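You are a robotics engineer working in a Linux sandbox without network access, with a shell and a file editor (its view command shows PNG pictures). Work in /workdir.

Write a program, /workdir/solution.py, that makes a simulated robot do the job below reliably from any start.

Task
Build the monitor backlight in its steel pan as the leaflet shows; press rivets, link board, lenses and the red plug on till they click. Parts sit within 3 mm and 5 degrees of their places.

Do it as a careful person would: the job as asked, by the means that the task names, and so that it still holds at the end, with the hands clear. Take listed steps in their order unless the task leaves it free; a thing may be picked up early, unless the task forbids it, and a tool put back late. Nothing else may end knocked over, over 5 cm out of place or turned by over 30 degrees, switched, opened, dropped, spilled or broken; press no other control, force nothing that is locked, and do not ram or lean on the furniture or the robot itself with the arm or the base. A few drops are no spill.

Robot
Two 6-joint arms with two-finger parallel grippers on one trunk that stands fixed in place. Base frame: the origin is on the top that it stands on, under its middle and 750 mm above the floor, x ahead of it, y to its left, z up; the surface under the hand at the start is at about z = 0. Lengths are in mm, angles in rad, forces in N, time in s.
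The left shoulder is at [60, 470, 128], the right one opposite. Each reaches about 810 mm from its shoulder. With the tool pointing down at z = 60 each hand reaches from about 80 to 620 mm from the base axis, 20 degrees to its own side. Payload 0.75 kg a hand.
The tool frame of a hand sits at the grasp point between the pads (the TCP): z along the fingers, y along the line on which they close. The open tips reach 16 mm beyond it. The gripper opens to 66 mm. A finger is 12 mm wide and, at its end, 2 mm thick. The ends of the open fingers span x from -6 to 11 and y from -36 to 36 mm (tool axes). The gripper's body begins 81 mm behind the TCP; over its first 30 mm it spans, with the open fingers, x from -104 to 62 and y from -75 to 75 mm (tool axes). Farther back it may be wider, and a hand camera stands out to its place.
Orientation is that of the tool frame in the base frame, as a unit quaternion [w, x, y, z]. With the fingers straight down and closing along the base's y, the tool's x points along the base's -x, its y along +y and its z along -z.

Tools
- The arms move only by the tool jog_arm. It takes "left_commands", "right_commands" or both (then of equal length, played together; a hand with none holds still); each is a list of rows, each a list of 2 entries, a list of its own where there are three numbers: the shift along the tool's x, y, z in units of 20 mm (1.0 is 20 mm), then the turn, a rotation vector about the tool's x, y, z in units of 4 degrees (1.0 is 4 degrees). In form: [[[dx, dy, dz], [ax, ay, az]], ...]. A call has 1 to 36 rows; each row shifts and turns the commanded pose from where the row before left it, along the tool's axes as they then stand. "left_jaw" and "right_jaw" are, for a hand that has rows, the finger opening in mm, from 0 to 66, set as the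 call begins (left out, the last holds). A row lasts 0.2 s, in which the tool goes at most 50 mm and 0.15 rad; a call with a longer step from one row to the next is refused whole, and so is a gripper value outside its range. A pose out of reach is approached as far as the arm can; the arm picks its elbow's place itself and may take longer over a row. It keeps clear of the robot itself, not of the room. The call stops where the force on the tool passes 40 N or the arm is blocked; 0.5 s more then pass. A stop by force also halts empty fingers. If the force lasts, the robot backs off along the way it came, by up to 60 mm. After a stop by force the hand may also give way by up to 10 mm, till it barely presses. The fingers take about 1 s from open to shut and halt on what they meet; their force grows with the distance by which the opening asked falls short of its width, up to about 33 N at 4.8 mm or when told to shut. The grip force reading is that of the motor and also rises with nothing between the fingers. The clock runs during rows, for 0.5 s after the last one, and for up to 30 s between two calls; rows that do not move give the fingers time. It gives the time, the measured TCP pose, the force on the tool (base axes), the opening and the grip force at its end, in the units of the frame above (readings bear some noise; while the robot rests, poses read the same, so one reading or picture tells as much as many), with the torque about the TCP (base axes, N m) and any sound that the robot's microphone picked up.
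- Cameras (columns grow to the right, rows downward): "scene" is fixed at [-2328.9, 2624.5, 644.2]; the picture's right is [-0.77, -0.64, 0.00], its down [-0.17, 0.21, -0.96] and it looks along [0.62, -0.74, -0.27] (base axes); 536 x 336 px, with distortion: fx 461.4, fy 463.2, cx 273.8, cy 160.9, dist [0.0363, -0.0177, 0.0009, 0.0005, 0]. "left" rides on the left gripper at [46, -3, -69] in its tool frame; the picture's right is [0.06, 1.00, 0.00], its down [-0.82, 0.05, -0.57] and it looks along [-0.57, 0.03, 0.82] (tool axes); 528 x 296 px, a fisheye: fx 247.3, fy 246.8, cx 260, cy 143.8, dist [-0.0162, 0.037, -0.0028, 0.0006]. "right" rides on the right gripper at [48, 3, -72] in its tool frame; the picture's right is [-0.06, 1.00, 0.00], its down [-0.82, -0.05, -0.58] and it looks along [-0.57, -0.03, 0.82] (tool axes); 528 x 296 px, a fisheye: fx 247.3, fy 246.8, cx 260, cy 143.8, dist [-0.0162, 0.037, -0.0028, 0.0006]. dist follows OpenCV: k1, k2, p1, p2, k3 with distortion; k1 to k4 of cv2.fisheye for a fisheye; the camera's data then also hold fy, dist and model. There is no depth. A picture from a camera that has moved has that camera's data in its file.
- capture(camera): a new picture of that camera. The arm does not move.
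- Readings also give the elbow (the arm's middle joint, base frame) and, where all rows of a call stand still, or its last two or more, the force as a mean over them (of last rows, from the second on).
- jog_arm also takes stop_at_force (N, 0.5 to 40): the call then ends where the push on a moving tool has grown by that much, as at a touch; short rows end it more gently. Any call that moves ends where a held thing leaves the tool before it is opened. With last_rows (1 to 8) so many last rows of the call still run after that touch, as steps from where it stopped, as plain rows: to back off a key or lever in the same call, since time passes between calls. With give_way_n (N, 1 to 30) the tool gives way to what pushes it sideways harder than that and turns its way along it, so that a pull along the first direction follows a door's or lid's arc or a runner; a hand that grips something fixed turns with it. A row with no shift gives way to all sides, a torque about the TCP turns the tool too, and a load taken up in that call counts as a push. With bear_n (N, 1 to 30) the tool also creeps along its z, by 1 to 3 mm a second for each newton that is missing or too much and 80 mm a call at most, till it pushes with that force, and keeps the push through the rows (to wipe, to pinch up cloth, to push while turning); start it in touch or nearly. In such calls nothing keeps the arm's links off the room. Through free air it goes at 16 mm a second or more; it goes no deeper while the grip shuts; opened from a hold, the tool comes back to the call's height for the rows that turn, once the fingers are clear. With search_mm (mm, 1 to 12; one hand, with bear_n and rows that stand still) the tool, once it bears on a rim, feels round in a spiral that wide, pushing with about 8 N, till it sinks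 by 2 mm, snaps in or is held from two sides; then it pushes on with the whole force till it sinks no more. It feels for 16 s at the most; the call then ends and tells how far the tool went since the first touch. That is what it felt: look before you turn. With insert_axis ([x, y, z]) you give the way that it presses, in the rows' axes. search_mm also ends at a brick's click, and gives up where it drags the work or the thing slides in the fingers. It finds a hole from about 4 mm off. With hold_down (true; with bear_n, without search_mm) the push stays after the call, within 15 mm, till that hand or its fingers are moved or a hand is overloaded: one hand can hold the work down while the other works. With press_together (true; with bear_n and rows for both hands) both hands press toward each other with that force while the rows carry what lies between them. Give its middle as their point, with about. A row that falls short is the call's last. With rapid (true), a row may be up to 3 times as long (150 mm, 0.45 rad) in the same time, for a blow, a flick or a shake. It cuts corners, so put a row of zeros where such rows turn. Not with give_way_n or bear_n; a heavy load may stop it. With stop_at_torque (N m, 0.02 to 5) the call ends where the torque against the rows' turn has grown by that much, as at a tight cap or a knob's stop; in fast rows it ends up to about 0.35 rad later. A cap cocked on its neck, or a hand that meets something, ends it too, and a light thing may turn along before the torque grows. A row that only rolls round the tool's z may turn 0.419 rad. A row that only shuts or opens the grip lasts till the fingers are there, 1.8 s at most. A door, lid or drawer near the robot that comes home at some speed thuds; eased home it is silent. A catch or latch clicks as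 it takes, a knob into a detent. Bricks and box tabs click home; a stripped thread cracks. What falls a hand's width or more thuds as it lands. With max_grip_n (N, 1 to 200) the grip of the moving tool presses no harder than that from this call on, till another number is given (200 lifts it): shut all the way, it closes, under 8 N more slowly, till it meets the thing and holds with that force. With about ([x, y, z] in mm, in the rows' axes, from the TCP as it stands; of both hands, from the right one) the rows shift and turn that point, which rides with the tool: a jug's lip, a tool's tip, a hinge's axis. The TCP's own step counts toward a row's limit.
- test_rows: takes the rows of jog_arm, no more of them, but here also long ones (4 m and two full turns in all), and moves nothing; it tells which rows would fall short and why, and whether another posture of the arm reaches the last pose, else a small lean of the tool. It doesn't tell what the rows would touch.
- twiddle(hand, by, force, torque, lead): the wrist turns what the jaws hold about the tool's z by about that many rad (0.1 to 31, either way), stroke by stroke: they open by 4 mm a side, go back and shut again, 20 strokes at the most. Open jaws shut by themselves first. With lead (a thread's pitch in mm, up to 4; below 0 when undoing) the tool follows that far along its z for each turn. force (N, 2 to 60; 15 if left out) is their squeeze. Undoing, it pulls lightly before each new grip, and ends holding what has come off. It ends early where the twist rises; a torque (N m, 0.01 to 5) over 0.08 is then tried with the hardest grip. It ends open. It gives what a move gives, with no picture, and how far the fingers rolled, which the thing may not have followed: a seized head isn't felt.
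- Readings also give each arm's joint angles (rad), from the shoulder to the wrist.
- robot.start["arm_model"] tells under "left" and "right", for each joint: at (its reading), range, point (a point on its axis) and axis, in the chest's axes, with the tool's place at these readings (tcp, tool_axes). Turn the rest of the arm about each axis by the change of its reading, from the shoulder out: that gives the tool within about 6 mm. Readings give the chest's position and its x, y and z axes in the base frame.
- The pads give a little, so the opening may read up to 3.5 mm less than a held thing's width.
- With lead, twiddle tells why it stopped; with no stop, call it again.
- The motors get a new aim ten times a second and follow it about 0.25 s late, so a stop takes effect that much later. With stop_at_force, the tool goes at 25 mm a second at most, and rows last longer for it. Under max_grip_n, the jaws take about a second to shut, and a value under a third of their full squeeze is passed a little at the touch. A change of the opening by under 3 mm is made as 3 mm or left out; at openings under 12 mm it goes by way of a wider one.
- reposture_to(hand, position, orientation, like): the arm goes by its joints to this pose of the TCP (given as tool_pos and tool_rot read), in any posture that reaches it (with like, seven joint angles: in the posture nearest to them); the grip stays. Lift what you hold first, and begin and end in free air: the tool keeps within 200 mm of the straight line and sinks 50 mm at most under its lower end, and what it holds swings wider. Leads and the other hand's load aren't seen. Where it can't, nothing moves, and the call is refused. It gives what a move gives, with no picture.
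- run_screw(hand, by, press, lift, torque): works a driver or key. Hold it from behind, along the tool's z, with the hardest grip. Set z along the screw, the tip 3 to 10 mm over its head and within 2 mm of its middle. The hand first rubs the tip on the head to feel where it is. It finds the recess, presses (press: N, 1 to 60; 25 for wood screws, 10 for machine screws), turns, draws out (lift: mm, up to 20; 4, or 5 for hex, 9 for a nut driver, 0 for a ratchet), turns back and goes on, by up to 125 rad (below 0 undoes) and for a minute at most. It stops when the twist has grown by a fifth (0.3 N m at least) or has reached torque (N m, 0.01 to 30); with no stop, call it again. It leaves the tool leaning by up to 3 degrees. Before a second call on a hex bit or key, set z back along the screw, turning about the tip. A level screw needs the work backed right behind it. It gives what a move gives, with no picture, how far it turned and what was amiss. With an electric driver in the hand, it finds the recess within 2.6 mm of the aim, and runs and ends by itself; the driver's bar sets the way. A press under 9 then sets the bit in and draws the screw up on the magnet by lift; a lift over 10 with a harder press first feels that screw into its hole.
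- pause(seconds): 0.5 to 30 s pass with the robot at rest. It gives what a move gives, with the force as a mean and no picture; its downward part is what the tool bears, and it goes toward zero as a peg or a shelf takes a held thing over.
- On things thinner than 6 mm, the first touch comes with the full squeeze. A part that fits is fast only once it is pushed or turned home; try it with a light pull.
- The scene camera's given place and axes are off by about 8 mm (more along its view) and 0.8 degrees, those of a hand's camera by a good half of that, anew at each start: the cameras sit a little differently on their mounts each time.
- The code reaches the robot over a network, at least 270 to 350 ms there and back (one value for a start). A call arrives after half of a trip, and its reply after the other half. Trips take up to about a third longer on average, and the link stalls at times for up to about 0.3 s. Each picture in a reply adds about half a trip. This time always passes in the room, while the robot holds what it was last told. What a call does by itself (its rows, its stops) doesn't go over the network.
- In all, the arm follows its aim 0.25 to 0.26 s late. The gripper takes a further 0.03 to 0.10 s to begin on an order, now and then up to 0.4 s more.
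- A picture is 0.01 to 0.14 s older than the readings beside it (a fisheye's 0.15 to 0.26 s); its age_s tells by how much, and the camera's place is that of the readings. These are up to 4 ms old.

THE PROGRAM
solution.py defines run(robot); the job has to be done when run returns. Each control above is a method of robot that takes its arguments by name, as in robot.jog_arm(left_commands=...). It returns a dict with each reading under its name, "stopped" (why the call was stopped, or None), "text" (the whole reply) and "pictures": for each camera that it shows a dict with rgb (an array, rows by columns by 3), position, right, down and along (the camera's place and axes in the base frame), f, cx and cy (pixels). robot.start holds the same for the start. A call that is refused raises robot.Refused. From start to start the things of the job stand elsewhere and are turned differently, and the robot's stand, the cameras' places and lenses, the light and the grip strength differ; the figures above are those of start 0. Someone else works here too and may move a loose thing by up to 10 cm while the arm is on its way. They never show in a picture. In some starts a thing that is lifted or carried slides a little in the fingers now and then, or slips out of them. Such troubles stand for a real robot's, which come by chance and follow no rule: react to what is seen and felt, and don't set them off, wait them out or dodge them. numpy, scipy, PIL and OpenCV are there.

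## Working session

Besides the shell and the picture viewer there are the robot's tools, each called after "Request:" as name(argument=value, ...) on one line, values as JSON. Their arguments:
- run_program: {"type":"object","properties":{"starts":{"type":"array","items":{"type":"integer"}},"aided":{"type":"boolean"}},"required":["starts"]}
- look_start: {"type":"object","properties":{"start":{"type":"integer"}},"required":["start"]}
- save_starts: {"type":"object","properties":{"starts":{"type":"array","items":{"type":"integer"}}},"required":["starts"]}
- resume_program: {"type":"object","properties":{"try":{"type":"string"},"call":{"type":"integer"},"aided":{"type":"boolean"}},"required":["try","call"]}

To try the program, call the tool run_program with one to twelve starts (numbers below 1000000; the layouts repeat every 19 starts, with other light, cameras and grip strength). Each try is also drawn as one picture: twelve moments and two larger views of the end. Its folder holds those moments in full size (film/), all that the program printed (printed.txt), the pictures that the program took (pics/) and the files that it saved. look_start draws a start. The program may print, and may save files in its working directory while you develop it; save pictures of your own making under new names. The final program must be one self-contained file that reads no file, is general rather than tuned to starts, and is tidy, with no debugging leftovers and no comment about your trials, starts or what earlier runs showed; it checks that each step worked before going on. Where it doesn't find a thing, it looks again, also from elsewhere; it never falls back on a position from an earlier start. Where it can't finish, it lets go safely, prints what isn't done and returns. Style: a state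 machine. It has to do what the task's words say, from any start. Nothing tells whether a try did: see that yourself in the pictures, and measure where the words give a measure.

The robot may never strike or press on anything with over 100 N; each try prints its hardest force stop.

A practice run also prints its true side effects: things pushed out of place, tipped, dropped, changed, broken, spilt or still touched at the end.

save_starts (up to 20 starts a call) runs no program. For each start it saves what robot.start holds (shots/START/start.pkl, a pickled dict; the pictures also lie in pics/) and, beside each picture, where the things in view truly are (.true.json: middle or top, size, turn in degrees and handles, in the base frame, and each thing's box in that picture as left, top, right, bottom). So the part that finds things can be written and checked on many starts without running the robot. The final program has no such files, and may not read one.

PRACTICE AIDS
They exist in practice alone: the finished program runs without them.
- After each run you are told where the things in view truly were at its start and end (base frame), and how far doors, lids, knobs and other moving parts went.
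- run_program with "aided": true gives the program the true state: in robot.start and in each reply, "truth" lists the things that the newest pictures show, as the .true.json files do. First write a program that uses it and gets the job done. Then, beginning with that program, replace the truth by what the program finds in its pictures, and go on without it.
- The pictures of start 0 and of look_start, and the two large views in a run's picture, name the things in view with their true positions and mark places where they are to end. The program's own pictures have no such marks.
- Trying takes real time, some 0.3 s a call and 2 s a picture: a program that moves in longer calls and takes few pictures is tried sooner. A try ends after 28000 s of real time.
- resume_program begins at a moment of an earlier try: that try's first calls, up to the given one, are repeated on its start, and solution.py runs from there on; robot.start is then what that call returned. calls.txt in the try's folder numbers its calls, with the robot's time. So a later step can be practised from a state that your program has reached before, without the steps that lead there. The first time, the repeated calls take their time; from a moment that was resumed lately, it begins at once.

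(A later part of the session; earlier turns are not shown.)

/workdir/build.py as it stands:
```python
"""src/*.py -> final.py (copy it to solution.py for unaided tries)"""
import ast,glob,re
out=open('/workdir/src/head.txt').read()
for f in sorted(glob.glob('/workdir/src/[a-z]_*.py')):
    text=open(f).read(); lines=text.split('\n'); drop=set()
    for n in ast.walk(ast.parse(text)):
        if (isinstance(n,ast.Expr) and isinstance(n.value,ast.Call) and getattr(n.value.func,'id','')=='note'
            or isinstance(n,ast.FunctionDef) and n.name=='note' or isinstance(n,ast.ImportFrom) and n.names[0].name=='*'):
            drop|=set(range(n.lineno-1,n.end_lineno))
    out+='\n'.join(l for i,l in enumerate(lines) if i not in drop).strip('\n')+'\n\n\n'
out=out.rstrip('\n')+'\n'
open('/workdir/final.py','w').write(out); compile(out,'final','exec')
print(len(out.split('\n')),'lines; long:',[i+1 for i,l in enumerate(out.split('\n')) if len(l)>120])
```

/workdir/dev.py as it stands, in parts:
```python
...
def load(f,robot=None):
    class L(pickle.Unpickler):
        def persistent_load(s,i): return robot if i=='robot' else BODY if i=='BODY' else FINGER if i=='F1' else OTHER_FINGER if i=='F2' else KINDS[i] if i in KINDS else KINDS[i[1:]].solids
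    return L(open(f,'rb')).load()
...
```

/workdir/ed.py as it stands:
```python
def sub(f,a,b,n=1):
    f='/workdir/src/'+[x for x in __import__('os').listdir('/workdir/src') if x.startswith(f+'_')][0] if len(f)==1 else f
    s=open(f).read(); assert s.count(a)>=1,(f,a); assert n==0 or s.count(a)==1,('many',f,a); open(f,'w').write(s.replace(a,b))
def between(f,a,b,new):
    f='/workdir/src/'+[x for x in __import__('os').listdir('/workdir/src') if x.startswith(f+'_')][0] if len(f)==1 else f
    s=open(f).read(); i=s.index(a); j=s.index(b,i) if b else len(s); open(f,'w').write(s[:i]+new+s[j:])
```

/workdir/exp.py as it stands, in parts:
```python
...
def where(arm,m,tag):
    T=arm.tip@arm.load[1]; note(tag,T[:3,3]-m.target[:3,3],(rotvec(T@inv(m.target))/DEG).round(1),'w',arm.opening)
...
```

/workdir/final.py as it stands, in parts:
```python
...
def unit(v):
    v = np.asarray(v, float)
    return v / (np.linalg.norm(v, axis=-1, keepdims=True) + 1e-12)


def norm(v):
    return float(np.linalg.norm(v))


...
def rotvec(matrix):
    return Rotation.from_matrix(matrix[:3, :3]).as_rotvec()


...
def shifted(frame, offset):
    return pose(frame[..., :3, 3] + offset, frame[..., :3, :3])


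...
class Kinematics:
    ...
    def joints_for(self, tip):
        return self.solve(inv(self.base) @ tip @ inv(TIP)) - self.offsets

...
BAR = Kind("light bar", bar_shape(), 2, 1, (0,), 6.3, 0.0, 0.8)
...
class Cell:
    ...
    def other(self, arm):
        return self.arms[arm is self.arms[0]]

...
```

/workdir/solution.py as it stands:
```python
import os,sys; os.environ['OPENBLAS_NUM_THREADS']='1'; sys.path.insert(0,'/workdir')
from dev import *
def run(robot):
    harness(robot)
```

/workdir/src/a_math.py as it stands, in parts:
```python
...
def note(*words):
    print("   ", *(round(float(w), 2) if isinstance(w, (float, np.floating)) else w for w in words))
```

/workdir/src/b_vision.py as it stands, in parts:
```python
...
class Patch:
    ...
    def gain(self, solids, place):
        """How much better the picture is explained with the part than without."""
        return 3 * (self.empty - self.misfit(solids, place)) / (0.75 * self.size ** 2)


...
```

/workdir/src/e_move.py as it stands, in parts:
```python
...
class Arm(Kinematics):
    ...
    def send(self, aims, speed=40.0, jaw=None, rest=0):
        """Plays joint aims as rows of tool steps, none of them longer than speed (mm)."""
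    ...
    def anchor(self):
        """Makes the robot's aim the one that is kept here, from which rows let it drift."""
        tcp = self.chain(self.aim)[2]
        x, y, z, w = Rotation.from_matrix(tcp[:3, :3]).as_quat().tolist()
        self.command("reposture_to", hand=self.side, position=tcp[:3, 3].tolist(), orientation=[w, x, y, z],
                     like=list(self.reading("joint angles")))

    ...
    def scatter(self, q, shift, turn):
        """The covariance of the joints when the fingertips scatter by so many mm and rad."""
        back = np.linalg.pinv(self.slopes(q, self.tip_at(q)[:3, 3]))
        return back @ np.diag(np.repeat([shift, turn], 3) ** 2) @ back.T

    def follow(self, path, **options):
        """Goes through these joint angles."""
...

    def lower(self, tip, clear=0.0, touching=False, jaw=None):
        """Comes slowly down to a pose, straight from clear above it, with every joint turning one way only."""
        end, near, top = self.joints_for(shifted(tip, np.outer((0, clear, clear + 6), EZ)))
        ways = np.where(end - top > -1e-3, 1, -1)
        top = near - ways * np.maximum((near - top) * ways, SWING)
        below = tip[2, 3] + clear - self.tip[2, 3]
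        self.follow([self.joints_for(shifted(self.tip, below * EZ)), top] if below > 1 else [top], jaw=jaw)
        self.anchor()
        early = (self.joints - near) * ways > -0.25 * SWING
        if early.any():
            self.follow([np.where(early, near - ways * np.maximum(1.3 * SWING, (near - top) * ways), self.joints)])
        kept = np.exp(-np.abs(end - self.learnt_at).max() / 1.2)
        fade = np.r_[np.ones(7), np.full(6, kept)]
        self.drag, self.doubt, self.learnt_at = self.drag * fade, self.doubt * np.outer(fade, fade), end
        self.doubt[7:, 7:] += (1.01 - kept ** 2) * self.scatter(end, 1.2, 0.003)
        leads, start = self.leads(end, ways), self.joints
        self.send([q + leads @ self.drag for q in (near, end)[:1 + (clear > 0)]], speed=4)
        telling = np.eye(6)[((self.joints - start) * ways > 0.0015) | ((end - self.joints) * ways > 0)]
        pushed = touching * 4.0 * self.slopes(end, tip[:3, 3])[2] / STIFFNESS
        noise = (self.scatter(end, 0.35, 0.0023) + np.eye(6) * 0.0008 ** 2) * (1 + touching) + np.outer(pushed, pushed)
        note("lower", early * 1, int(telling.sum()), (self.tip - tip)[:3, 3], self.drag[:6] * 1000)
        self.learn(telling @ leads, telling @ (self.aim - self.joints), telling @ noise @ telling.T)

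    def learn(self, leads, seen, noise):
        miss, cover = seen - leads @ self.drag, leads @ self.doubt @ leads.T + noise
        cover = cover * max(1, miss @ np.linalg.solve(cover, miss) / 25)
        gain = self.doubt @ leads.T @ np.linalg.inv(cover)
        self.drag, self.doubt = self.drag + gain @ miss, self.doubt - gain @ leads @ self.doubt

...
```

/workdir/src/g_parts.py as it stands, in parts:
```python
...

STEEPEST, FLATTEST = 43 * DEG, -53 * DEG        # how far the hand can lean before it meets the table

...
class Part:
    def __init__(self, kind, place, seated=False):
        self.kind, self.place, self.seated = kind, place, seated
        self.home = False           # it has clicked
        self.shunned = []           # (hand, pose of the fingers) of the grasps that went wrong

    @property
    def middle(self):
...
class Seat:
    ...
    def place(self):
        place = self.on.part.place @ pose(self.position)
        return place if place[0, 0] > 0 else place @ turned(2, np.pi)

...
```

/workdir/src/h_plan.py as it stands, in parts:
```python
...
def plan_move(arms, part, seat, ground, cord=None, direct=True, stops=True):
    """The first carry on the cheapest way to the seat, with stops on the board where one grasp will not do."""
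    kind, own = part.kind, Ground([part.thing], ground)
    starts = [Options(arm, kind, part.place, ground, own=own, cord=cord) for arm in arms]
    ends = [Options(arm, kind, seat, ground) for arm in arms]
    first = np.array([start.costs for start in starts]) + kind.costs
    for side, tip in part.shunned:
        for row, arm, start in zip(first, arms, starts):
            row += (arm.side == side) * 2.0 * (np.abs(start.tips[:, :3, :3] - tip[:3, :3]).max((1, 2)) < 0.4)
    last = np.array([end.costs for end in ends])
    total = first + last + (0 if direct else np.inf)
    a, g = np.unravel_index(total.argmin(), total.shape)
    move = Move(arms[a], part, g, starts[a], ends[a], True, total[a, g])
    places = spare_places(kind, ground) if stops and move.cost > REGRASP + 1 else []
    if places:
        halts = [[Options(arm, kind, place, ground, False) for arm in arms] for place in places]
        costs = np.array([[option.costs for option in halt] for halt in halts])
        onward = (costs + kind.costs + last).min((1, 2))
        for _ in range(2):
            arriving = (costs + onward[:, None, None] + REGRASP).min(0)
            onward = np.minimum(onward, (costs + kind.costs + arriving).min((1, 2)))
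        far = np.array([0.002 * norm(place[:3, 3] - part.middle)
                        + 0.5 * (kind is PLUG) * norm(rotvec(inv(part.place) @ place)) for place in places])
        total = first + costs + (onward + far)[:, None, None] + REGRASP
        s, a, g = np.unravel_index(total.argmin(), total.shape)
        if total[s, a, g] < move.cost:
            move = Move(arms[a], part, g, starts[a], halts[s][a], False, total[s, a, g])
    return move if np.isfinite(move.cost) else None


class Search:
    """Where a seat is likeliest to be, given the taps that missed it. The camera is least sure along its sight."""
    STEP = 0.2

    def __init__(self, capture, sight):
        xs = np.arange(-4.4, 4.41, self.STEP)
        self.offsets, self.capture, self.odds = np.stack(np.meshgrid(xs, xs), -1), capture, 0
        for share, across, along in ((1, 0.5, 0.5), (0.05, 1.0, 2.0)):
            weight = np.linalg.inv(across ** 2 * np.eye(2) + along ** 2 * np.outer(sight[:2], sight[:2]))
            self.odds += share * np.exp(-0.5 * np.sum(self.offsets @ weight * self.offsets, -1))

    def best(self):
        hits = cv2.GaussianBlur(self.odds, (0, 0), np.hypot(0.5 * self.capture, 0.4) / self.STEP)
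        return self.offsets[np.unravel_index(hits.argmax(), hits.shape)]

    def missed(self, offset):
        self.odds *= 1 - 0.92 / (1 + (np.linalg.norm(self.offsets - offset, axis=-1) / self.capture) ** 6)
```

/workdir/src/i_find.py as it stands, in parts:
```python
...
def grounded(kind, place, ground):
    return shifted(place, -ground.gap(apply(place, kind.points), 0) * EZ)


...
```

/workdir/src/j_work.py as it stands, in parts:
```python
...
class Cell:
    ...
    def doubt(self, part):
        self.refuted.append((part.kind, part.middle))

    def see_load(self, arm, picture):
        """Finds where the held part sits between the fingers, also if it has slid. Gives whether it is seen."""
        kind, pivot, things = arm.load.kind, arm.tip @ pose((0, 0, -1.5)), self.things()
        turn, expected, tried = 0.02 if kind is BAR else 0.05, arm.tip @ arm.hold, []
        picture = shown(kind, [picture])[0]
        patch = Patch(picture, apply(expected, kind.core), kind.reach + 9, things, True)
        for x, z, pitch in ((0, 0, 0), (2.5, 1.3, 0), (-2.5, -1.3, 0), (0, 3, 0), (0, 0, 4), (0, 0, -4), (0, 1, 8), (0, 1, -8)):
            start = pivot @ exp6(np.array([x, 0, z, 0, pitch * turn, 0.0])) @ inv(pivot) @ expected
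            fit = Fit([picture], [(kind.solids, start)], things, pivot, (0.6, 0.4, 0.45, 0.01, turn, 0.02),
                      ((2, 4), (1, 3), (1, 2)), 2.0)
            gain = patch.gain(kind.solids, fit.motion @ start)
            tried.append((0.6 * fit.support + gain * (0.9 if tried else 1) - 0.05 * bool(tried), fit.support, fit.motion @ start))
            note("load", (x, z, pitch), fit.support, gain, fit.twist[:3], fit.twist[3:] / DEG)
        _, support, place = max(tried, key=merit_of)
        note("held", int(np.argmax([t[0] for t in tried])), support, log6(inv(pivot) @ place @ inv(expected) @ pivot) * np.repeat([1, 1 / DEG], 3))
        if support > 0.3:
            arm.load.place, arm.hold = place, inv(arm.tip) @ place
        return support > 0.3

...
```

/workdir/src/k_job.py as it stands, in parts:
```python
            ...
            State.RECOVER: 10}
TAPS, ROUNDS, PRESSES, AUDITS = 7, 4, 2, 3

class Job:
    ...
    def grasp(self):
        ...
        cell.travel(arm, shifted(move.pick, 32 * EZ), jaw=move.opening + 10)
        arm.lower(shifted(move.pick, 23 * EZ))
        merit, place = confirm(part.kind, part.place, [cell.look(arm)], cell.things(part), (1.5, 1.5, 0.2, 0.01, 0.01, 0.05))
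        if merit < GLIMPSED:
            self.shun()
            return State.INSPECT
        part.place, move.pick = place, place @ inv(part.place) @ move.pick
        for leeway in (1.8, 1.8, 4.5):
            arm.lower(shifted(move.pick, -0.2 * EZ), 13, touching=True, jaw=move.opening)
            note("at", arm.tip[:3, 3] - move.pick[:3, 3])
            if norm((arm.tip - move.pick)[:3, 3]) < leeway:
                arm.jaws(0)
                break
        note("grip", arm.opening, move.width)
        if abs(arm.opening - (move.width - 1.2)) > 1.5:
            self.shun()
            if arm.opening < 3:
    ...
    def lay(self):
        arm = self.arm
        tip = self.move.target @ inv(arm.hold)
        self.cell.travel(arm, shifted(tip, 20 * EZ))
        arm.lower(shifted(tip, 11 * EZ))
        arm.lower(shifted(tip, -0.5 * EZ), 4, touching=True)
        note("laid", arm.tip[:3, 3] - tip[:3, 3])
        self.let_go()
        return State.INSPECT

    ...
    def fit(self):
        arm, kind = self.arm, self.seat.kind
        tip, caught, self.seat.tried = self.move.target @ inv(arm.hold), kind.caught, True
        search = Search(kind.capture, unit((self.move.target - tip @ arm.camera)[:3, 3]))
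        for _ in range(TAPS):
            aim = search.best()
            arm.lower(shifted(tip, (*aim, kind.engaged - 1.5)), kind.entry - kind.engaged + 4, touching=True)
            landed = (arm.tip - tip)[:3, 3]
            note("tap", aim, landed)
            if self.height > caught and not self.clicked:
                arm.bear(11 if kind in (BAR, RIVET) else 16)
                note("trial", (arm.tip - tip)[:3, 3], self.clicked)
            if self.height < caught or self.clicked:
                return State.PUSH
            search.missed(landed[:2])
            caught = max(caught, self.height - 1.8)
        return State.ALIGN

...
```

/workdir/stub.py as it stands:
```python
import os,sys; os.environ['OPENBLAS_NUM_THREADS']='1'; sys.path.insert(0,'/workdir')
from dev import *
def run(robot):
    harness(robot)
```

```bash
cd /workdir; cat > t81.py <<'E'
import pickle,numpy as np,sys
np.set_printoptions(suppress=True,linewidth=190,precision=1)
D=pickle.load(open('/tmp/cands.pkl','rb')); first=np.arange(8)>0
for n,C,pr,t,l in D:
    if not n.startswith(sys.argv[1]): continue
    sc=0.6*C[:,0]+C[:,1]*np.where(first,.9,1)-0.05*first; k=sc.argmax()
    if k or abs(C[0,5])>6 and sys.argv[1]!='rivet':
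        print(n.ljust(15),'l%3.0f true %2d'%(l,t),'| 0: s%.2f g%.2f p%3.0f e'%(C[0,0],C[0,1],C[0,4]*57),C[0,5:],'| %d: s%.2f g%.2f p%3.0f e'%(k,C[k,0],C[k,1],C[k,4]*57),C[k,5:])
E
python3 t81.py lens; python3 t81.py rivet
```

```text
lens_57_515_1   l 10 true 10 | 0: s0.68 g0.11 p  4 e [-6.3  0.4  0.5 -1.8] | 0: s0.68 g0.11 p  4 e [-6.3  0.4  0.5 -1.8]
lens_57_640_1   l 40 true 53 | 0: s0.65 g0.74 p -4 e [-49.2   1.3  -1.1   1. ] | 6: s0.70 g0.86 p 24 e [-28.1   1.2  -1.1  -1.1]
lens_57_666_2   l 45 true 58 | 0: s0.69 g0.46 p -1 e [-57.6   0.5  -0.4   1. ] | 6: s0.74 g0.57 p 26 e [-31.    0.5  -0.7  -0.9]
lens_57_691_3   l 46 true 58 | 0: s0.52 g0.42 p -1 e [-57.5   1.1  -1.4   1.2] | 6: s0.64 g0.58 p 26 e [-31.4   1.   -1.7  -0.6]
lens_57_720_1   l-30 true 42 | 0: s0.57 g0.15 p  5 e [-37.3   2.2  -0.7  -0.9] | 7: s0.78 g0.34 p-24 e [-17.7   3.8   1.3  -1.2]
lens_62_271_1   l-10 true  2 | 0: s0.61 g0.37 p  2 e [-0.3  0.1  0.9 -0.2] | 2: s0.69 g0.42 p -6 e [ 4.1 -0.4  0.1  1.4]
lens_62_296_1   l -0 true  6 | 0: s0.57 g0.26 p  2 e [-3.9  0.9  0.5 -1.3] | 6: s0.72 g0.26 p 14 e [ 8.6  1.6  0.7 -1.5]
lens_62_386_1   l-10 true  3 | 0: s0.41 g0.09 p  2 e [-0.8 -0.1 -0.1 -1.1] | 6: s0.51 g0.15 p 26 e [23.2 -0.1 -0.1 -2. ]
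lens_65_362_1   l-50 true 88 | 0: s0.36 g0.71 p -4 e [-83.7  -0.4   1.3   1.2] | 7: s0.87 g0.74 p-32 e [-55.5   2.5  -0.9   0.4]
lens_65_387_2   l-14 true 39 | 0: s0.72 g0.54 p  1 e [-37.5   1.8  -1.   -1.9] | 0: s0.72 g0.54 p  1 e [-37.5   1.8  -1.   -1.9]
lens_65_412_3   l-15 true 37 | 0: s0.91 g0.73 p  2 e [-34.6   2.6  -0.8  -2.3] | 0: s0.91 g0.73 p  2 e [-34.6   2.6  -0.8  -2.3]
lens_65_511_1   l 20 true 41 | 0: s0.59 g0.04 p  7 e [-33.8  -0.6   0.8   0.8] | 0: s0.59 g0.04 p  7 e [-33.8  -0.6   0.8   0.8]
lens_65_539_1   l 10 true 33 | 0: s0.55 g0.01 p -3 e [-29.5   0.4   0.3  -0.9] | 0: s0.55 g0.01 p -3 e [-29.5   0.4   0.3  -0.9]
lens_66_269_1   l-30 true 11 | 0: s0.72 g0.08 p  4 e [-7.3 -0.   0.2  0.3] | 0: s0.72 g0.08 p  4 e [-7.3 -0.   0.2  0.3]
lens_66_294_1   l 30 true  7 | 0: s0.80 g0.41 p -0 e [-6.8  0.   0.8 -0.5] | 4: s0.87 g0.48 p 13 e [ 5.9 -0.2  0.9 -2.2]
lens_66_428_1   l  1 true 12 | 0: s0.43 g0.53 p  3 e [-8.8  0.9  0.4 -2.1] | 0: s0.43 g0.53 p  3 e [-8.8  0.9  0.4 -2.1]
lens_68_564_1   l  0 true 11 | 0: s0.59 g0.56 p  2 e [-8.7 -0.1  0.3 -1.1] | 0: s0.59 g0.56 p  2 e [-8.7 -0.1  0.3 -1.1]
lens_68_657_1   l -0 true  9 | 0: s0.47 g0.48 p  1 e [-7.7  0.  -0.6  0.1] | 3: s0.63 g0.52 p -1 e [-7.7  0.6  1.  -2.5]
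lens_68_697_1   l-10 true  8 | 0: s0.45 g0.27 p  2 e [-5.8  0.1 -1.4  3.1] | 6: s0.62 g0.32 p 21 e [13.   0.1 -0.6  2.6]
lens_75_335_1   l -0 true  7 | 0: s0.51 g0.47 p -1 e [-6.2 -0.2 -0.3 -1.3] | 0: s0.51 g0.47 p -1 e [-6.2 -0.2 -0.3 -1.3]
lens_75_443_1   l 40 true 52 | 0: s0.65 g0.46 p -6 e [-46.6   1.4  -0.    0.1] | 0: s0.65 g0.46 p -6 e [-46.6   1.4  -0.    0.1]
lens_75_469_2   l 46 true 57 | 0: s0.61 g0.06 p -6 e [-51.5   1.   -1.    1.1] | 6: s0.54 g0.24 p 22 e [-35.    2.4  -1.4  -1.7]
lens_86_364_1   l-20 true  2 | 0: s0.59 g0.16 p  1 e [-0.8  1.   0.2 -0.1] | 7: s0.58 g0.27 p-22 e [20.4  1.  -0.4 -1.4]
lens_86_427_1   l  0 true  7 | 0: s0.42 g0.47 p -0 e [-6.5  0.   0.7  0.8] | 3: s0.62 g0.50 p -2 e [-5.4  0.4 -0.6 -1.7]
lens_86_525_1   l-10 true  7 | 0: s0.44 g0.15 p  3 e [-3.4  0.  -0.8  0.1] | 3: s0.48 g0.22 p -1 e [-6.4  0.7  0.3 -1.8]
lens_89_488_1   l-10 true  3 | 0: s0.12 g-0.03 p -0 e [-2.9  0.9 -0.8  1.6] | 3: s0.42 g0.12 p -1 e [-2.2  0.5 -1.2 -1.1]
lens_90_346_1   l-20 true  2 | 0: s0.55 g0.28 p -7 e [ 5.1 -0.1 -0.5  0.9] | 7: s0.63 g0.36 p-22 e [20.7  0.2 -0.2 -0.4]
lens_90_488_1   l 40 true  3 | 0: s0.77 g0.62 p -2 e [-1.3 -0.8  0.   0.8] | 3: s0.94 g0.67 p -9 e [ 5.2 -0.3 -0.2 -1.5]
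rivet_57_194_1  l 10 true 16 | 0: s0.50 g1.13 p -3 e [-13.5  -0.2  -0.8  -0.3] | 3: s0.62 g1.30 p -7 e [-8.8  0.7 -0.9 -4.3]
rivet_71_494_2  l 18 true  3 | 0: s0.69 g0.05 p  1 e [-1.7  0.7  0.2  0.3] | 3: s0.77 g0.07 p  0 e [-2.2  1.   0.2 -2.1]
rivet_89_222_1  l 40 true  2 | 0: s0.69 g0.32 p -1 e [ 0.   0.1  0.4 -0.5] | 3: s0.98 g0.34 p -4 e [ 1.2 -0.2  0.4 -3.2]
```

```bash
cd /workdir; cp -r src bak/src_030; python3 - <<'E'
from ed import *
between('e','    def lower(self','    def learn(self','''    def lower(self, tip, clear=0.0, jaw=None):
        """Comes slowly down to a pose, with every joint turning one way only.

        Where the pose may be in touch with something, it first stops clear above it, to see that it is on course.
        Gives where it stopped.
        """
        end, near, top = self.joints_for(shifted(tip, np.outer((0, clear, clear + 6), EZ)))
        ways = np.where(end - top > -1e-3, 1, -1)
        top = near - ways * np.maximum((near - top) * ways, SWING)
        below = tip[2, 3] + clear - self.tip[2, 3]
        path = [self.joints_for(shifted(self.tip, below * EZ)), top] if below > 1 else [top]
        for leeway in (0.8, 1.1, np.inf) if clear else (np.inf,):
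            self.follow(path, jaw=jaw)
            self.approach(near, ways, np.maximum(1.3 * SWING, (near - top) * ways))
            stop, path = self.tip, [top]
            note("lower", (stop - tip)[:3, 3], self.drag[:6] * 1000)
            if norm((stop - tip)[:2, 3]) < leeway:
                break
        if clear:
            self.send([end + self.leads(end, ways) @ self.drag], speed=4)
        return stop

    def approach(self, goal, ways, run_up):
        """The last stroke to these joint angles, in free air, where what is left over tells of the joints' drag."""
        self.anchor()
        early = (self.joints - goal) * ways > -0.25 * SWING
        if early.any():
            self.follow([np.where(early, goal - ways * run_up, self.joints)])
        kept = np.exp(-np.abs(goal - self.learnt_at).max() / 1.2)
        fade = np.r_[np.ones(7), np.full(6, kept)]
        self.drag, self.doubt, self.learnt_at = self.drag * fade, self.doubt * np.outer(fade, fade), goal
        self.doubt[7:, 7:] += (1.01 - kept ** 2) * self.scatter(goal, 1.2, 0.003)
        leads, start = self.leads(goal, ways), self.joints
        self.send([goal + leads @ self.drag], speed=4)
        telling = np.eye(6)[((self.joints - start) * ways > 0.0015) | ((goal - self.joints) * ways > 0)]
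        noise = self.scatter(goal, 0.35, 0.0023) + np.eye(6) * 0.0008 ** 2
        self.learn(telling @ leads, telling @ (self.aim - self.joints), telling @ noise @ telling.T)

''')
sub('k',', touching=True','',0)
sub('k','''        search = Search(kind.capture, unit((self.move.target - tip @ arm.camera)[:3, 3]))
''','''        search = Search(kind, tip, 0.7 + 0.3 * self.rounds)
''')
sub('k','''            arm.lower(shifted(tip, (*aim, kind.engaged - 1.5)), kind.entry - kind.engaged + 4)
            landed = (arm.tip - tip)[:3, 3]
            note("tap", aim, landed)
''','''            over = arm.lower(shifted(tip, (*aim, kind.engaged - 1.5)), kind.entry - kind.engaged + 4)
            landed = arm.tip
            note("tap", aim, (over - tip)[:3, 3], (landed - tip)[:3, 3])
''')
sub('k','search.missed(landed[:2])','search.missed([(place - tip)[:2, 3] for place in (over, landed)])')
sub('k','TAPS, ROUNDS, PRESSES, AUDITS = 7, 4, 2, 3','TAPS, ROUNDS, PRESSES, AUDITS = 8, 4, 2, 3')
between('h','class Search:',None,'''class Search:
    """Where a seat is likeliest to be, given the taps that missed it.

    A held part may have pitched between the pads, so its foot is least sure across the line on which they close.
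    """
    STEP = 0.2

    def __init__(self, kind, tip, width):
        xs = np.arange(-5, 5.01, self.STEP)
        self.offsets, self.capture, self.odds = np.stack(np.meshgrid(xs, xs), -1), kind.capture, 0
        pitched = 0.085 * (kind.core[2] - kind.points[:, 2].min()) * unit(np.cross(tip[:3, 1], EZ))[:2]
        for share, scale in ((1, width), (0.06, 2 * width)):
            weight = np.linalg.inv(0.5 ** 2 * np.eye(2) + np.outer(pitched, pitched)) / scale ** 2
            self.odds += share * np.exp(-0.5 * np.sum(self.offsets @ weight * self.offsets, -1))

    def best(self):
        hits = cv2.GaussianBlur(self.odds, (0, 0), np.hypot(0.5 * self.capture, 0.4) / self.STEP)
        return self.offsets[np.unravel_index(hits.argmax(), hits.shape)]

    def missed(self, offsets):
        for offset in offsets:
            self.odds *= 1 - 0.7 / (1 + (np.linalg.norm(self.offsets - offset, axis=-1) / self.capture) ** 6)
''')
sub('g','STEEPEST, FLATTEST = 43 * DEG, -53 * DEG ','STEEPEST, FLATTEST = 57 * DEG, -68 * DEG ')
sub('g','''        self.shunned = []           # (hand, pose of the fingers) of the grasps that went wrong
''','''        self.shunned = []           # (hand, pose of the fingers) of the grasps that went wrong
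        self.laid = []              # the poses in which it has been laid down
''')
sub('h','''        far = np.array([0.002 * norm(place[:3, 3] - part.middle)
                        + 0.5 * (kind is PLUG) * norm(rotvec(inv(part.place) @ place)) for place in places])
''','''        far = np.array([0.002 * norm(place[:3, 3] - part.middle)
                        + 0.5 * (kind is PLUG) * norm(rotvec(inv(part.place) @ place))
                        + sum(1.2 * (norm(rotvec(inv(old) @ place)) < 0.7) + 0.4 * (norm((old - place)[:3, 3]) < 20)
                              for old in part.laid) for place in places])
''')
sub('k','''        note("laid", arm.tip[:3, 3] - tip[:3, 3])
''','''        note("laid", arm.tip[:3, 3] - tip[:3, 3])
        self.part.laid.append(self.move.target)
''')
sub('j','''            gain = patch.gain(kind.solids, fit.motion @ start)
            tried.append((0.6 * fit.support + gain * (0.9 if tried else 1) - 0.05 * bool(tried), fit.support, fit.motion @ start))
''','''            gain = patch.gain(kind.solids, fit.motion @ start)
            tried.append((0.6 * fit.support + gain - 0.22 * bool(tried), fit.support, fit.motion @ start))
''')
E
grep -n "lower(" src/*.py; cat src/i_find.py | sed -n 1,285p
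```

```text
src/e_move.py:131:    def lower(self, tip, clear=0.0, jaw=None):
src/k_job.py:44:                state = getattr(self, state.name.lower())()
src/k_job.py:140:        arm.lower(shifted(move.pick, 23 * EZ))
src/k_job.py:147:            arm.lower(shifted(move.pick, -0.2 * EZ), 13, jaw=move.opening)
src/k_job.py:169:        arm.lower(shifted(tip, 11 * EZ))
src/k_job.py:170:        arm.lower(shifted(tip, -0.5 * EZ), 4)
src/k_job.py:199:        arm.lower(tip)
src/k_job.py:220:            over = arm.lower(shifted(tip, (*aim, kind.engaged - 1.5)), kind.entry - kind.engaged + 4)
src/k_job.py:295:        arm.lower(shifted(tip, 13 * EZ))
src/k_job.py:296:        arm.lower(shifted(tip, (kind.engaged - 1.5) * EZ), 5)
from h_plan import *
# ---------------------------------------------------------------- finding parts in pictures

TO_HUE = np.array([[0.33, 0.42, 0.25], [-1.0, 1.0, 0.0], [-0.5, -0.5, 1.0]])     # brightness, green, blue
LOOKS = {   # paint, how far its brightness and its hue may stray, and the length and width that it covers
    BAR: ("white", 0.2, 0.05, 196, 14), RIVET: ("black", 0.25, 0.06, 9, 9), LINK: ("green", 0.45, 0.2, 86, 10),
    LENS: ("lens", 0.25, 0.04, 13, 13), PLUG: ("red", 0.45, 0.25, 11, 11),
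}
HOLDERS = {RIVET: [pose((*spot, HOLDER_TOP)) for spot in RIVET_HOLDERS],
           PLUG: [pose((*PLUG_HOLDER, HOLDER_TOP), about(2, np.pi / 2))]}
NEARBY = 24.0           # how far from its last known place a close look finds a part


def hues(rgb):
    return np.log(np.maximum(rgb, 0) + 12) @ TO_HUE.T


def stencil(length, width, turn, step):
    """Weights that average over an oblong, or over a disc if it is as wide as long."""
    x = np.arange(-int(length / 2 / step) - 1, int(length / 2 / step) + 2) * step
    along, across = x[:, None] * np.cos(turn) + x * np.sin(turn), x * np.cos(turn) - x[:, None] * np.sin(turn)
    inside = (length / 2 - np.hypot(along, across) if length == width
              else np.minimum(length / 2 - np.abs(along), width / 2 - np.abs(across)))
    weights = np.clip(inside / step + 0.5, 0, 1)
    return weights / weights.sum()


class Traces:
    """How much each spot of the table looks like each kind of part, rather than like what is known to be there."""
    STEP = 2.0

    def __init__(self, pictures, things, floor):
        self.pictures, self.things, self.ground = pictures, things, Ground(things)
        xs, ys = np.arange(-250, 251, self.STEP), np.arange(-530, 361, self.STEP)
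        self.points = np.stack(np.broadcast_arrays(xs[:, None], ys, 0.0), -1)
        self.open = (floor.height(self.points) < 25) & (self.ground.height(self.points, 4) < 24.5)
        self.points[..., 2] = np.minimum(self.ground.height(self.points), 10.5) + 5
        self.weight = np.zeros(self.open.shape, np.float32)
        self.votes = {kind: np.zeros_like(self.weight) for kind in LOOKS}
        for picture in pictures:
            self.add(picture, things)

    def add(self, picture, things):
        to, pixels = self.points - picture.frame[:3, 3], picture.project(self.points)
        distance = np.linalg.norm(to, axis=-1)
        steepness = -to[..., 2] / distance
        seen = picture.inside(pixels, 4) & (steepness > 0.55) & (distance < 380) & self.open
        paint, normal = np.zeros(seen.shape, np.uint8), np.zeros(to.shape) + EZ
        _, _, paint[seen], normal[seen] = cast(picture.frame[:3, 3], unit(to[seen]), things + picture.riders())
        up = normal[..., 2]
        seen &= cv2.dilate(np.uint8(paint == PAINT_NAMES.index("finger")), np.ones((5, 5))) == 0
        seen &= (paint != PAINT_NAMES.index("steel")) | (up > 0.5)          # the pan's walls are mirrors
        if not seen.any():
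            return
        colour = hues(picture.sample(pixels, picture.rgb))
        known = hues(PAINT_RGB[paint] * (0.6 + 0.4 * np.clip(up, 0, 1))[..., None])
        light = np.median((colour - known)[seen], 0)
        for number in np.unique(paint[seen]):
            mine = seen & (paint == number)
            if mine.sum() > 1500:
                known[mine] += np.median((colour - known)[mine], 0) - light
        uneven = np.where(seen[..., None], colour - known - light, np.indices(seen.shape).sum(0)[..., None] % 2 * 2 - 1)
        colour -= light + (cv2.medianBlur(np.uint8(np.clip(uneven * 150 + 128.5, 0, 255)), 25) - 128.0) / 150
        low, high = (f(known, np.ones((3, 3))) for f in (cv2.erode, cv2.dilate))
        strange = np.sum(((colour - np.clip(colour, low, high)) / (0.15, 0.03, 0.04)) ** 2, -1)
        weight = seen * steepness ** 2 * (200 / np.maximum(distance, 150)) ** 2
        self.weight += weight
        for kind, (name, shade, tinge, _, _) in LOOKS.items():
            unlike = np.sum(((colour - hues(np.array(PAINTS[name][:3]))) / (shade, tinge, 1.5 * tinge)) ** 2, -1)
            self.votes[kind] += weight * np.clip((np.minimum(strange, 14) - unlike) / 6, 0, 1)

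    def peaks(self, kind, most, around):
        """The likeliest places of this kind of part, as (score, middle, heading of its length)."""
        length, width = LOOKS[kind][3:]
        turns = np.arange(36) * np.pi / 36 if length > width else [0.0]
        share = self.votes[kind] / (self.weight + 0.1)
        scores = np.array([cv2.filter2D(share, -1, stencil(length, width, turn, self.STEP)) for turn in turns])
        if kind is RIVET:                       # unlike a shadow, it has nothing as dark around it
            wide, narrow = (cv2.filter2D(share, -1, stencil(size, size, 0, self.STEP)) for size in (34, 20))
            scores -= 3.06 * wide - 1.06 * narrow
        best, found = scores.max(0), []
        if around is not None:
            best = best * (np.linalg.norm((self.points - around)[..., :2], axis=-1) < NEARBY)
        for _ in range(most):
            cell = np.unravel_index(best.argmax(), best.shape)
            turn, to = turns[scores[(slice(None), *cell)].argmax()], self.points - self.points[cell]
            top = (best > 0.93 * best[cell]) & (np.linalg.norm(to, axis=-1) < 6)
            found.append((best[cell], self.points[top].mean(0) if top.any() else self.points[cell], turn))
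            along, across, _ = np.moveaxis(np.abs(to @ about(2, turn)), -1, 0)
            best = np.where((along < length + 2) & (across < width + 2 + 0.1 * length), 0, best)
        return found

    def sightings(self, kind, most, sockets, last=None):
        """Poses that such a part may have, as (merit, pose).

        It may lie loose or stand in one of the sockets. With its last known pose, only what is near that counts.
        """
        around = None if last is None else apply(last, kind.middle)
        leads = [(middle, heading, []) for score, middle, heading in self.peaks(kind, most, around) if score > 0.25]
        expected = [place for place in sockets if last is None or norm(apply(place, kind.middle) - around) < NEARBY]
        for place in expected + ([] if last is None else [last]):
            middle = apply(place, kind.core)
            near = [known for spot, _, known in leads if norm((spot - middle)[:2]) < 7]
            if near:
                near[0].append(place)
            else:
                leads.append((middle, np.arctan2(*place[1::-1, int(kind is BAR)]), [place]))
        found = []
        for middle, heading, known in leads:
            views = best_views(self.pictures, middle, 3)
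            for end in middle + np.outer((-90, 90), about(2, heading)[:, 0]) if kind is BAR else ():
                views += [view for view in best_views(self.pictures, end, 1) if view not in views]
            if views:
                merit, place = Locator(kind, views, self.things, self.ground, expected).best(middle, heading, known)
                found.append((merit, cord_end(place, views) if kind is PLUG else place))
                note("seen", kind.name, apply(place, kind.middle), merit, place[:3, 2])
        return found


class Locator:
    """Finds how a part lies, on the ground or in one of the sockets."""

    def __init__(self, kind, views, things, ground, sockets):
        self.kind, self.views, self.things, self.ground, self.sockets = kind, views, things, ground, sockets
        self.patches = []

    def best(self, middle, heading, known):
        """The merit and pose of the best fit near a point; known poses are tried as well."""
        kind, tried = self.kind, []
        for fine, count, steps in ((False, 5, (2.0, 1.0)), (True, 8, (1.4,)), (True, 8, (0.8,))):
            self.patches = [Patch(view, middle, kind.reach + 7, self.things, fine) for view in self.views]
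            guesses = known + [place for _, place in tried] + guesses_for(kind, middle, heading, self.ground)
            tried = distinct(kind, [self.rated(guess) for guess in guesses], count)
            if not fine and tried[0][0] < 0.2 and kind is not BAR:      # a bar is hardly lighter than the pan
                return tried[0]
            tried = distinct(kind, [self.climb(gain, place, steps) for gain, place in tried], 5)
            middle = apply(tried[0][1], kind.core)
        over = pose(kind.core, about(0, np.pi)) @ pose(-kind.core)
        tried += [self.rated(self.rested(place @ over)) for _, place in tried[:2]]
        return max((self.judged(self.climb(gain, place, (0.5,))[1]) for gain, place in tried), key=merit_of)

    def socketed(self, place):
        return place[2, 2] > 0.75 and any(norm(place[:3, 3] - s[:3, 3]) < 2 + self.kind.engaged for s in self.sockets)

    def rested(self, place):
        return place if self.socketed(place) else grounded(self.kind, place, self.ground)

    def rated(self, place):
        return np.mean([patch.gain(self.kind.solids, place) for patch in self.patches]), place

    def climb(self, gain, place, steps):
        """Shifts and turns the part step by step for as long as that explains the pictures better."""
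        kind = self.kind
        for step in steps:
            for axis in (0, 1, 2, 3, 4, 5)[:5 + bool(kind.turns)]:
                for way in (step, -step) if axis != 2 or self.socketed(place) else ():
                    before = gain
                    for _ in range(3):
                        turn = pose(kind.core, about(axis % 3, 1.3 * way / kind.reach)) @ pose(-kind.core)
                        tried = self.rated(self.rested(place @ turn if axis > 2 else shifted(place, way * np.eye(3)[axis])))
                        if tried[0] <= gain:
                            break
                        gain, place = tried
                    if gain > before:
                        break
        return gain, place

    def judged(self, place):
        """The merit of a pose after fitting its edges, and that pose."""
        kind = self.kind
        if kind.reach > 20:
            place, _ = refine(kind, place, self.views, self.things, (3, 3, 1, 0.1, 0.1, 0.25), ((2, 5), (1, 3)), 120)
        place, fit = refine(kind, place, self.views, self.things)
        points, amiss = apply(place, kind.points), 0.0
        if not self.socketed(place):
            hovers, sunk = self.ground.gap(points, 2), -self.ground.gap(points, -2)
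            topples = apply(grounded(kind, place, self.ground) - dropped(kind, place, self.ground), kind.middle)[2]
            amiss = 0.2 * np.clip(max(hovers, sunk) - 1, 0, 3) + 0.06 * np.clip(topples - 0.3, 0, 2) * (kind is not PLUG)
        return 0.6 * fit.support + self.rated(place)[0] - amiss, place


def distinct(kind, rated, count):
    """The best of these rated poses, leaving out those that are much like a better one."""
    kept = []
    for merit, place in sorted(rated, key=merit_of, reverse=True):
        likeness = [np.abs(place[:3, :3].T @ other[:3, :3])[0, 0] * (kind is not BAR) + (kind is BAR) * place[:3, 0] @ other[:3, 0]
                    if kind.turns else 1 for _, other in kept]
        if len(kept) < count and all(place[:3, 2] @ other[:3, 2] < 0.97 or like < 0.97 or norm((place - other)[:3, 3]) > 2.5
                                     for like, (_, other) in zip(likeness, kept)):
            kept.append((merit, place))
    return kept


def grounded(kind, place, ground):
    return shifted(place, -ground.gap(apply(place, kind.points), 0) * EZ)


def dropped(kind, place, ground):
    """The pose lowered onto the ground, and tipped as far as that lets it sink."""
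    middle = apply(place, kind.middle)
    tips = np.array([0, 1, 2, 3.5, 5, 7, 10, 14, 18, 23, 28, 32, 36, 40, 44]) * DEG
    ways = about(2, np.arange(8) * np.pi / 4)[:, None]
    turns = (ways @ about(0, tips) @ np.swapaxes(ways, -1, -2)).reshape(-1, 3, 3)
    places = pose(middle, turns) @ pose(-middle) @ place
    gaps = ground.gap(spread_out(places, kind.points), 0)
    best = np.argmax(gaps - 1.5 * np.tile(tips, 8))
    return shifted(places[best], -gaps[best] * EZ)


def guesses_for(kind, middle, heading, ground):
    """The ways in which a part may lie with its bulk about here. A long part needs the heading of its length."""
    if kind.reach < 20:
        turns = [about(2, heading) @ about(0, tilt * DEG) @ about(2, roll)
                 for tilt, count in ((0, 1), (30, 6), (60, 10), (90, 12), (120, 10), (150, 6), (180, 1))
                 for heading in np.arange(count) * 2 * np.pi / count
                 for roll in np.arange(6 if kind.turns else 1) * np.pi / 6]
        return [grounded(kind, pose(middle, turn) @ pose(-kind.core), ground) for turn in turns]
    along = np.array([np.cos(heading), np.sin(heading), 0])
    return [dropped(kind, pose(middle + slide * along, about(2, heading + turn - (kind is BAR) * np.pi / 2)) @ rest, ground)
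            for rest in kind.rests for turn in (0, np.pi) for slide in ((-8, 0, 8) if kind is BAR else (0,))]


def refine(kind, place, pictures, others, sigma=(1.5, 1.5, 0.7, 0.05, 0.05, 0.1), stages=((1, 3), (1, 2)), most=300):
    """The pose near this one that fits the pictures best, and that fit."""
    fit = Fit(pictures, [(kind.solids, place)], others, pose(apply(place, kind.middle)), sigma, stages, 2.5, most)
    return fit.motion @ place, fit


def confirm(kind, place, pictures, others, sigma):
    """The merit of a part that is expected about here, and its pose."""
    pictures = shown(kind, pictures)
    place, fit = refine(kind, place, pictures, others, sigma)
    gains = [Patch(p, apply(place, kind.core), kind.reach + 7, others, True).gain(kind.solids, place) for p in pictures]
    note("confirm", fit.support, fit.count, np.mean(gains), fit.twist[:3])
    return 0.6 * fit.support + np.mean(gains), place


def shown(kind, pictures):
    """The pictures as they show this kind of part best."""
    return pictures if kind is PLUG else [picture.without_cord() for picture in pictures]


def best_views(pictures, point, count):
    """The pictures that show a point best."""
    rated = []
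    for picture in pictures:
        around, eye = point + 9 * np.r_[np.eye(3)[:2], -np.eye(3)[:2]], picture.frame[:3, 3]
        if picture.inside(picture.project(around), 6).all() and not cast(eye, unit(around - eye), picture.riders())[0].any():
            rated.append(((eye - point)[2] ** 0.5 / norm(eye - point) ** 1.5, len(rated), picture))
    return [picture for _, _, picture in sorted(rated, reverse=True)[:count]]


def reddish(picture, points):
    """Whether the picture shows the cord's red at these points, which come in rows and columns."""
    pixels = picture.project(points)
    return is_red(picture.sample(pixels, picture.rgb)) & picture.inside(pixels)


def cord_end(place, pictures):
    """The plug's pose, turned so that its x points to the end from which the cord leaves."""
    ends, shares = (place, place @ turned(2, np.pi)), []
    for end in ends:
        points = apply(end, [(x, y, 6.35) for x in (10.5, 12, 13.5, 15) for y in (-0.8, 0.8)])
        red = [0.5]
        for picture in pictures:
            eye = picture.frame[:3, 3]
            clear = cast(eye, unit(points - eye), [(PLUG.solids, place)] + picture.riders())[0] == 0
            red += list(reddish(picture, points[None])[0, clear])
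        shares.append(np.mean(red))
    note("cord end", shares)
    return ends[np.argmax(shares)]


def cord_near(part, pictures):
    """The ground that the cord makes around a part: all that is red in every picture, and not the part's own."""
    xs, ys = (np.arange(-40, 41) + round(part.middle[k]) for k in (0, 1))
    cord = Ground()
    for z in np.arange(2.0, 36, 2):
        points = np.stack(np.broadcast_arrays(xs[:, None], ys, z), -1)
        red = np.all([reddish(picture, points) for picture in pictures], 0)
        for solid in part.kind.solids if part.kind is PLUG else ():
            red &= solid.distance(apply(inv(part.place), points)) > 4
        cells = np.clip(points[red, :2].astype(int) - cord.CORNER, 0, cord.SIZE - 1)
        cord.heights[cells[:, 0], cells[:, 1]] = z
    return cord
```

```bash
cd /workdir; python3 - <<'E'
from ed import *
between('i','def distinct(','def grounded(','''def alike(kind, place, other):
    """Whether a part looks much the same in two poses."""
    between = place[:3, :3].T @ other[:3, :3]
    heading = between[0, 0] if kind is BAR else abs(between[0, 0]) if kind.turns else 1
    return min(heading, between[2, 2]) > 0.97 and norm((place - other)[:3, 3]) < 2.5


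def distinct(kind, rated, count):
    """The best of these rated poses, leaving out those that are much like a better one."""
    kept = []
    for merit, place in sorted(rated, key=merit_of, reverse=True):
        if len(kept) < count and not any(alike(kind, place, other) for _, other in kept):
            kept.append((merit, place))
    return kept


''')
E
python3 build.py; python3 -m pyflakes final.py 2>&1 | head; cp stub.py solution.py
```

```text
2230 lines; long: [212, 440, 1025, 1534, 1552, 1597, 1625, 1828, 1848, 2017]
python3.13: No module named pyflakes
```

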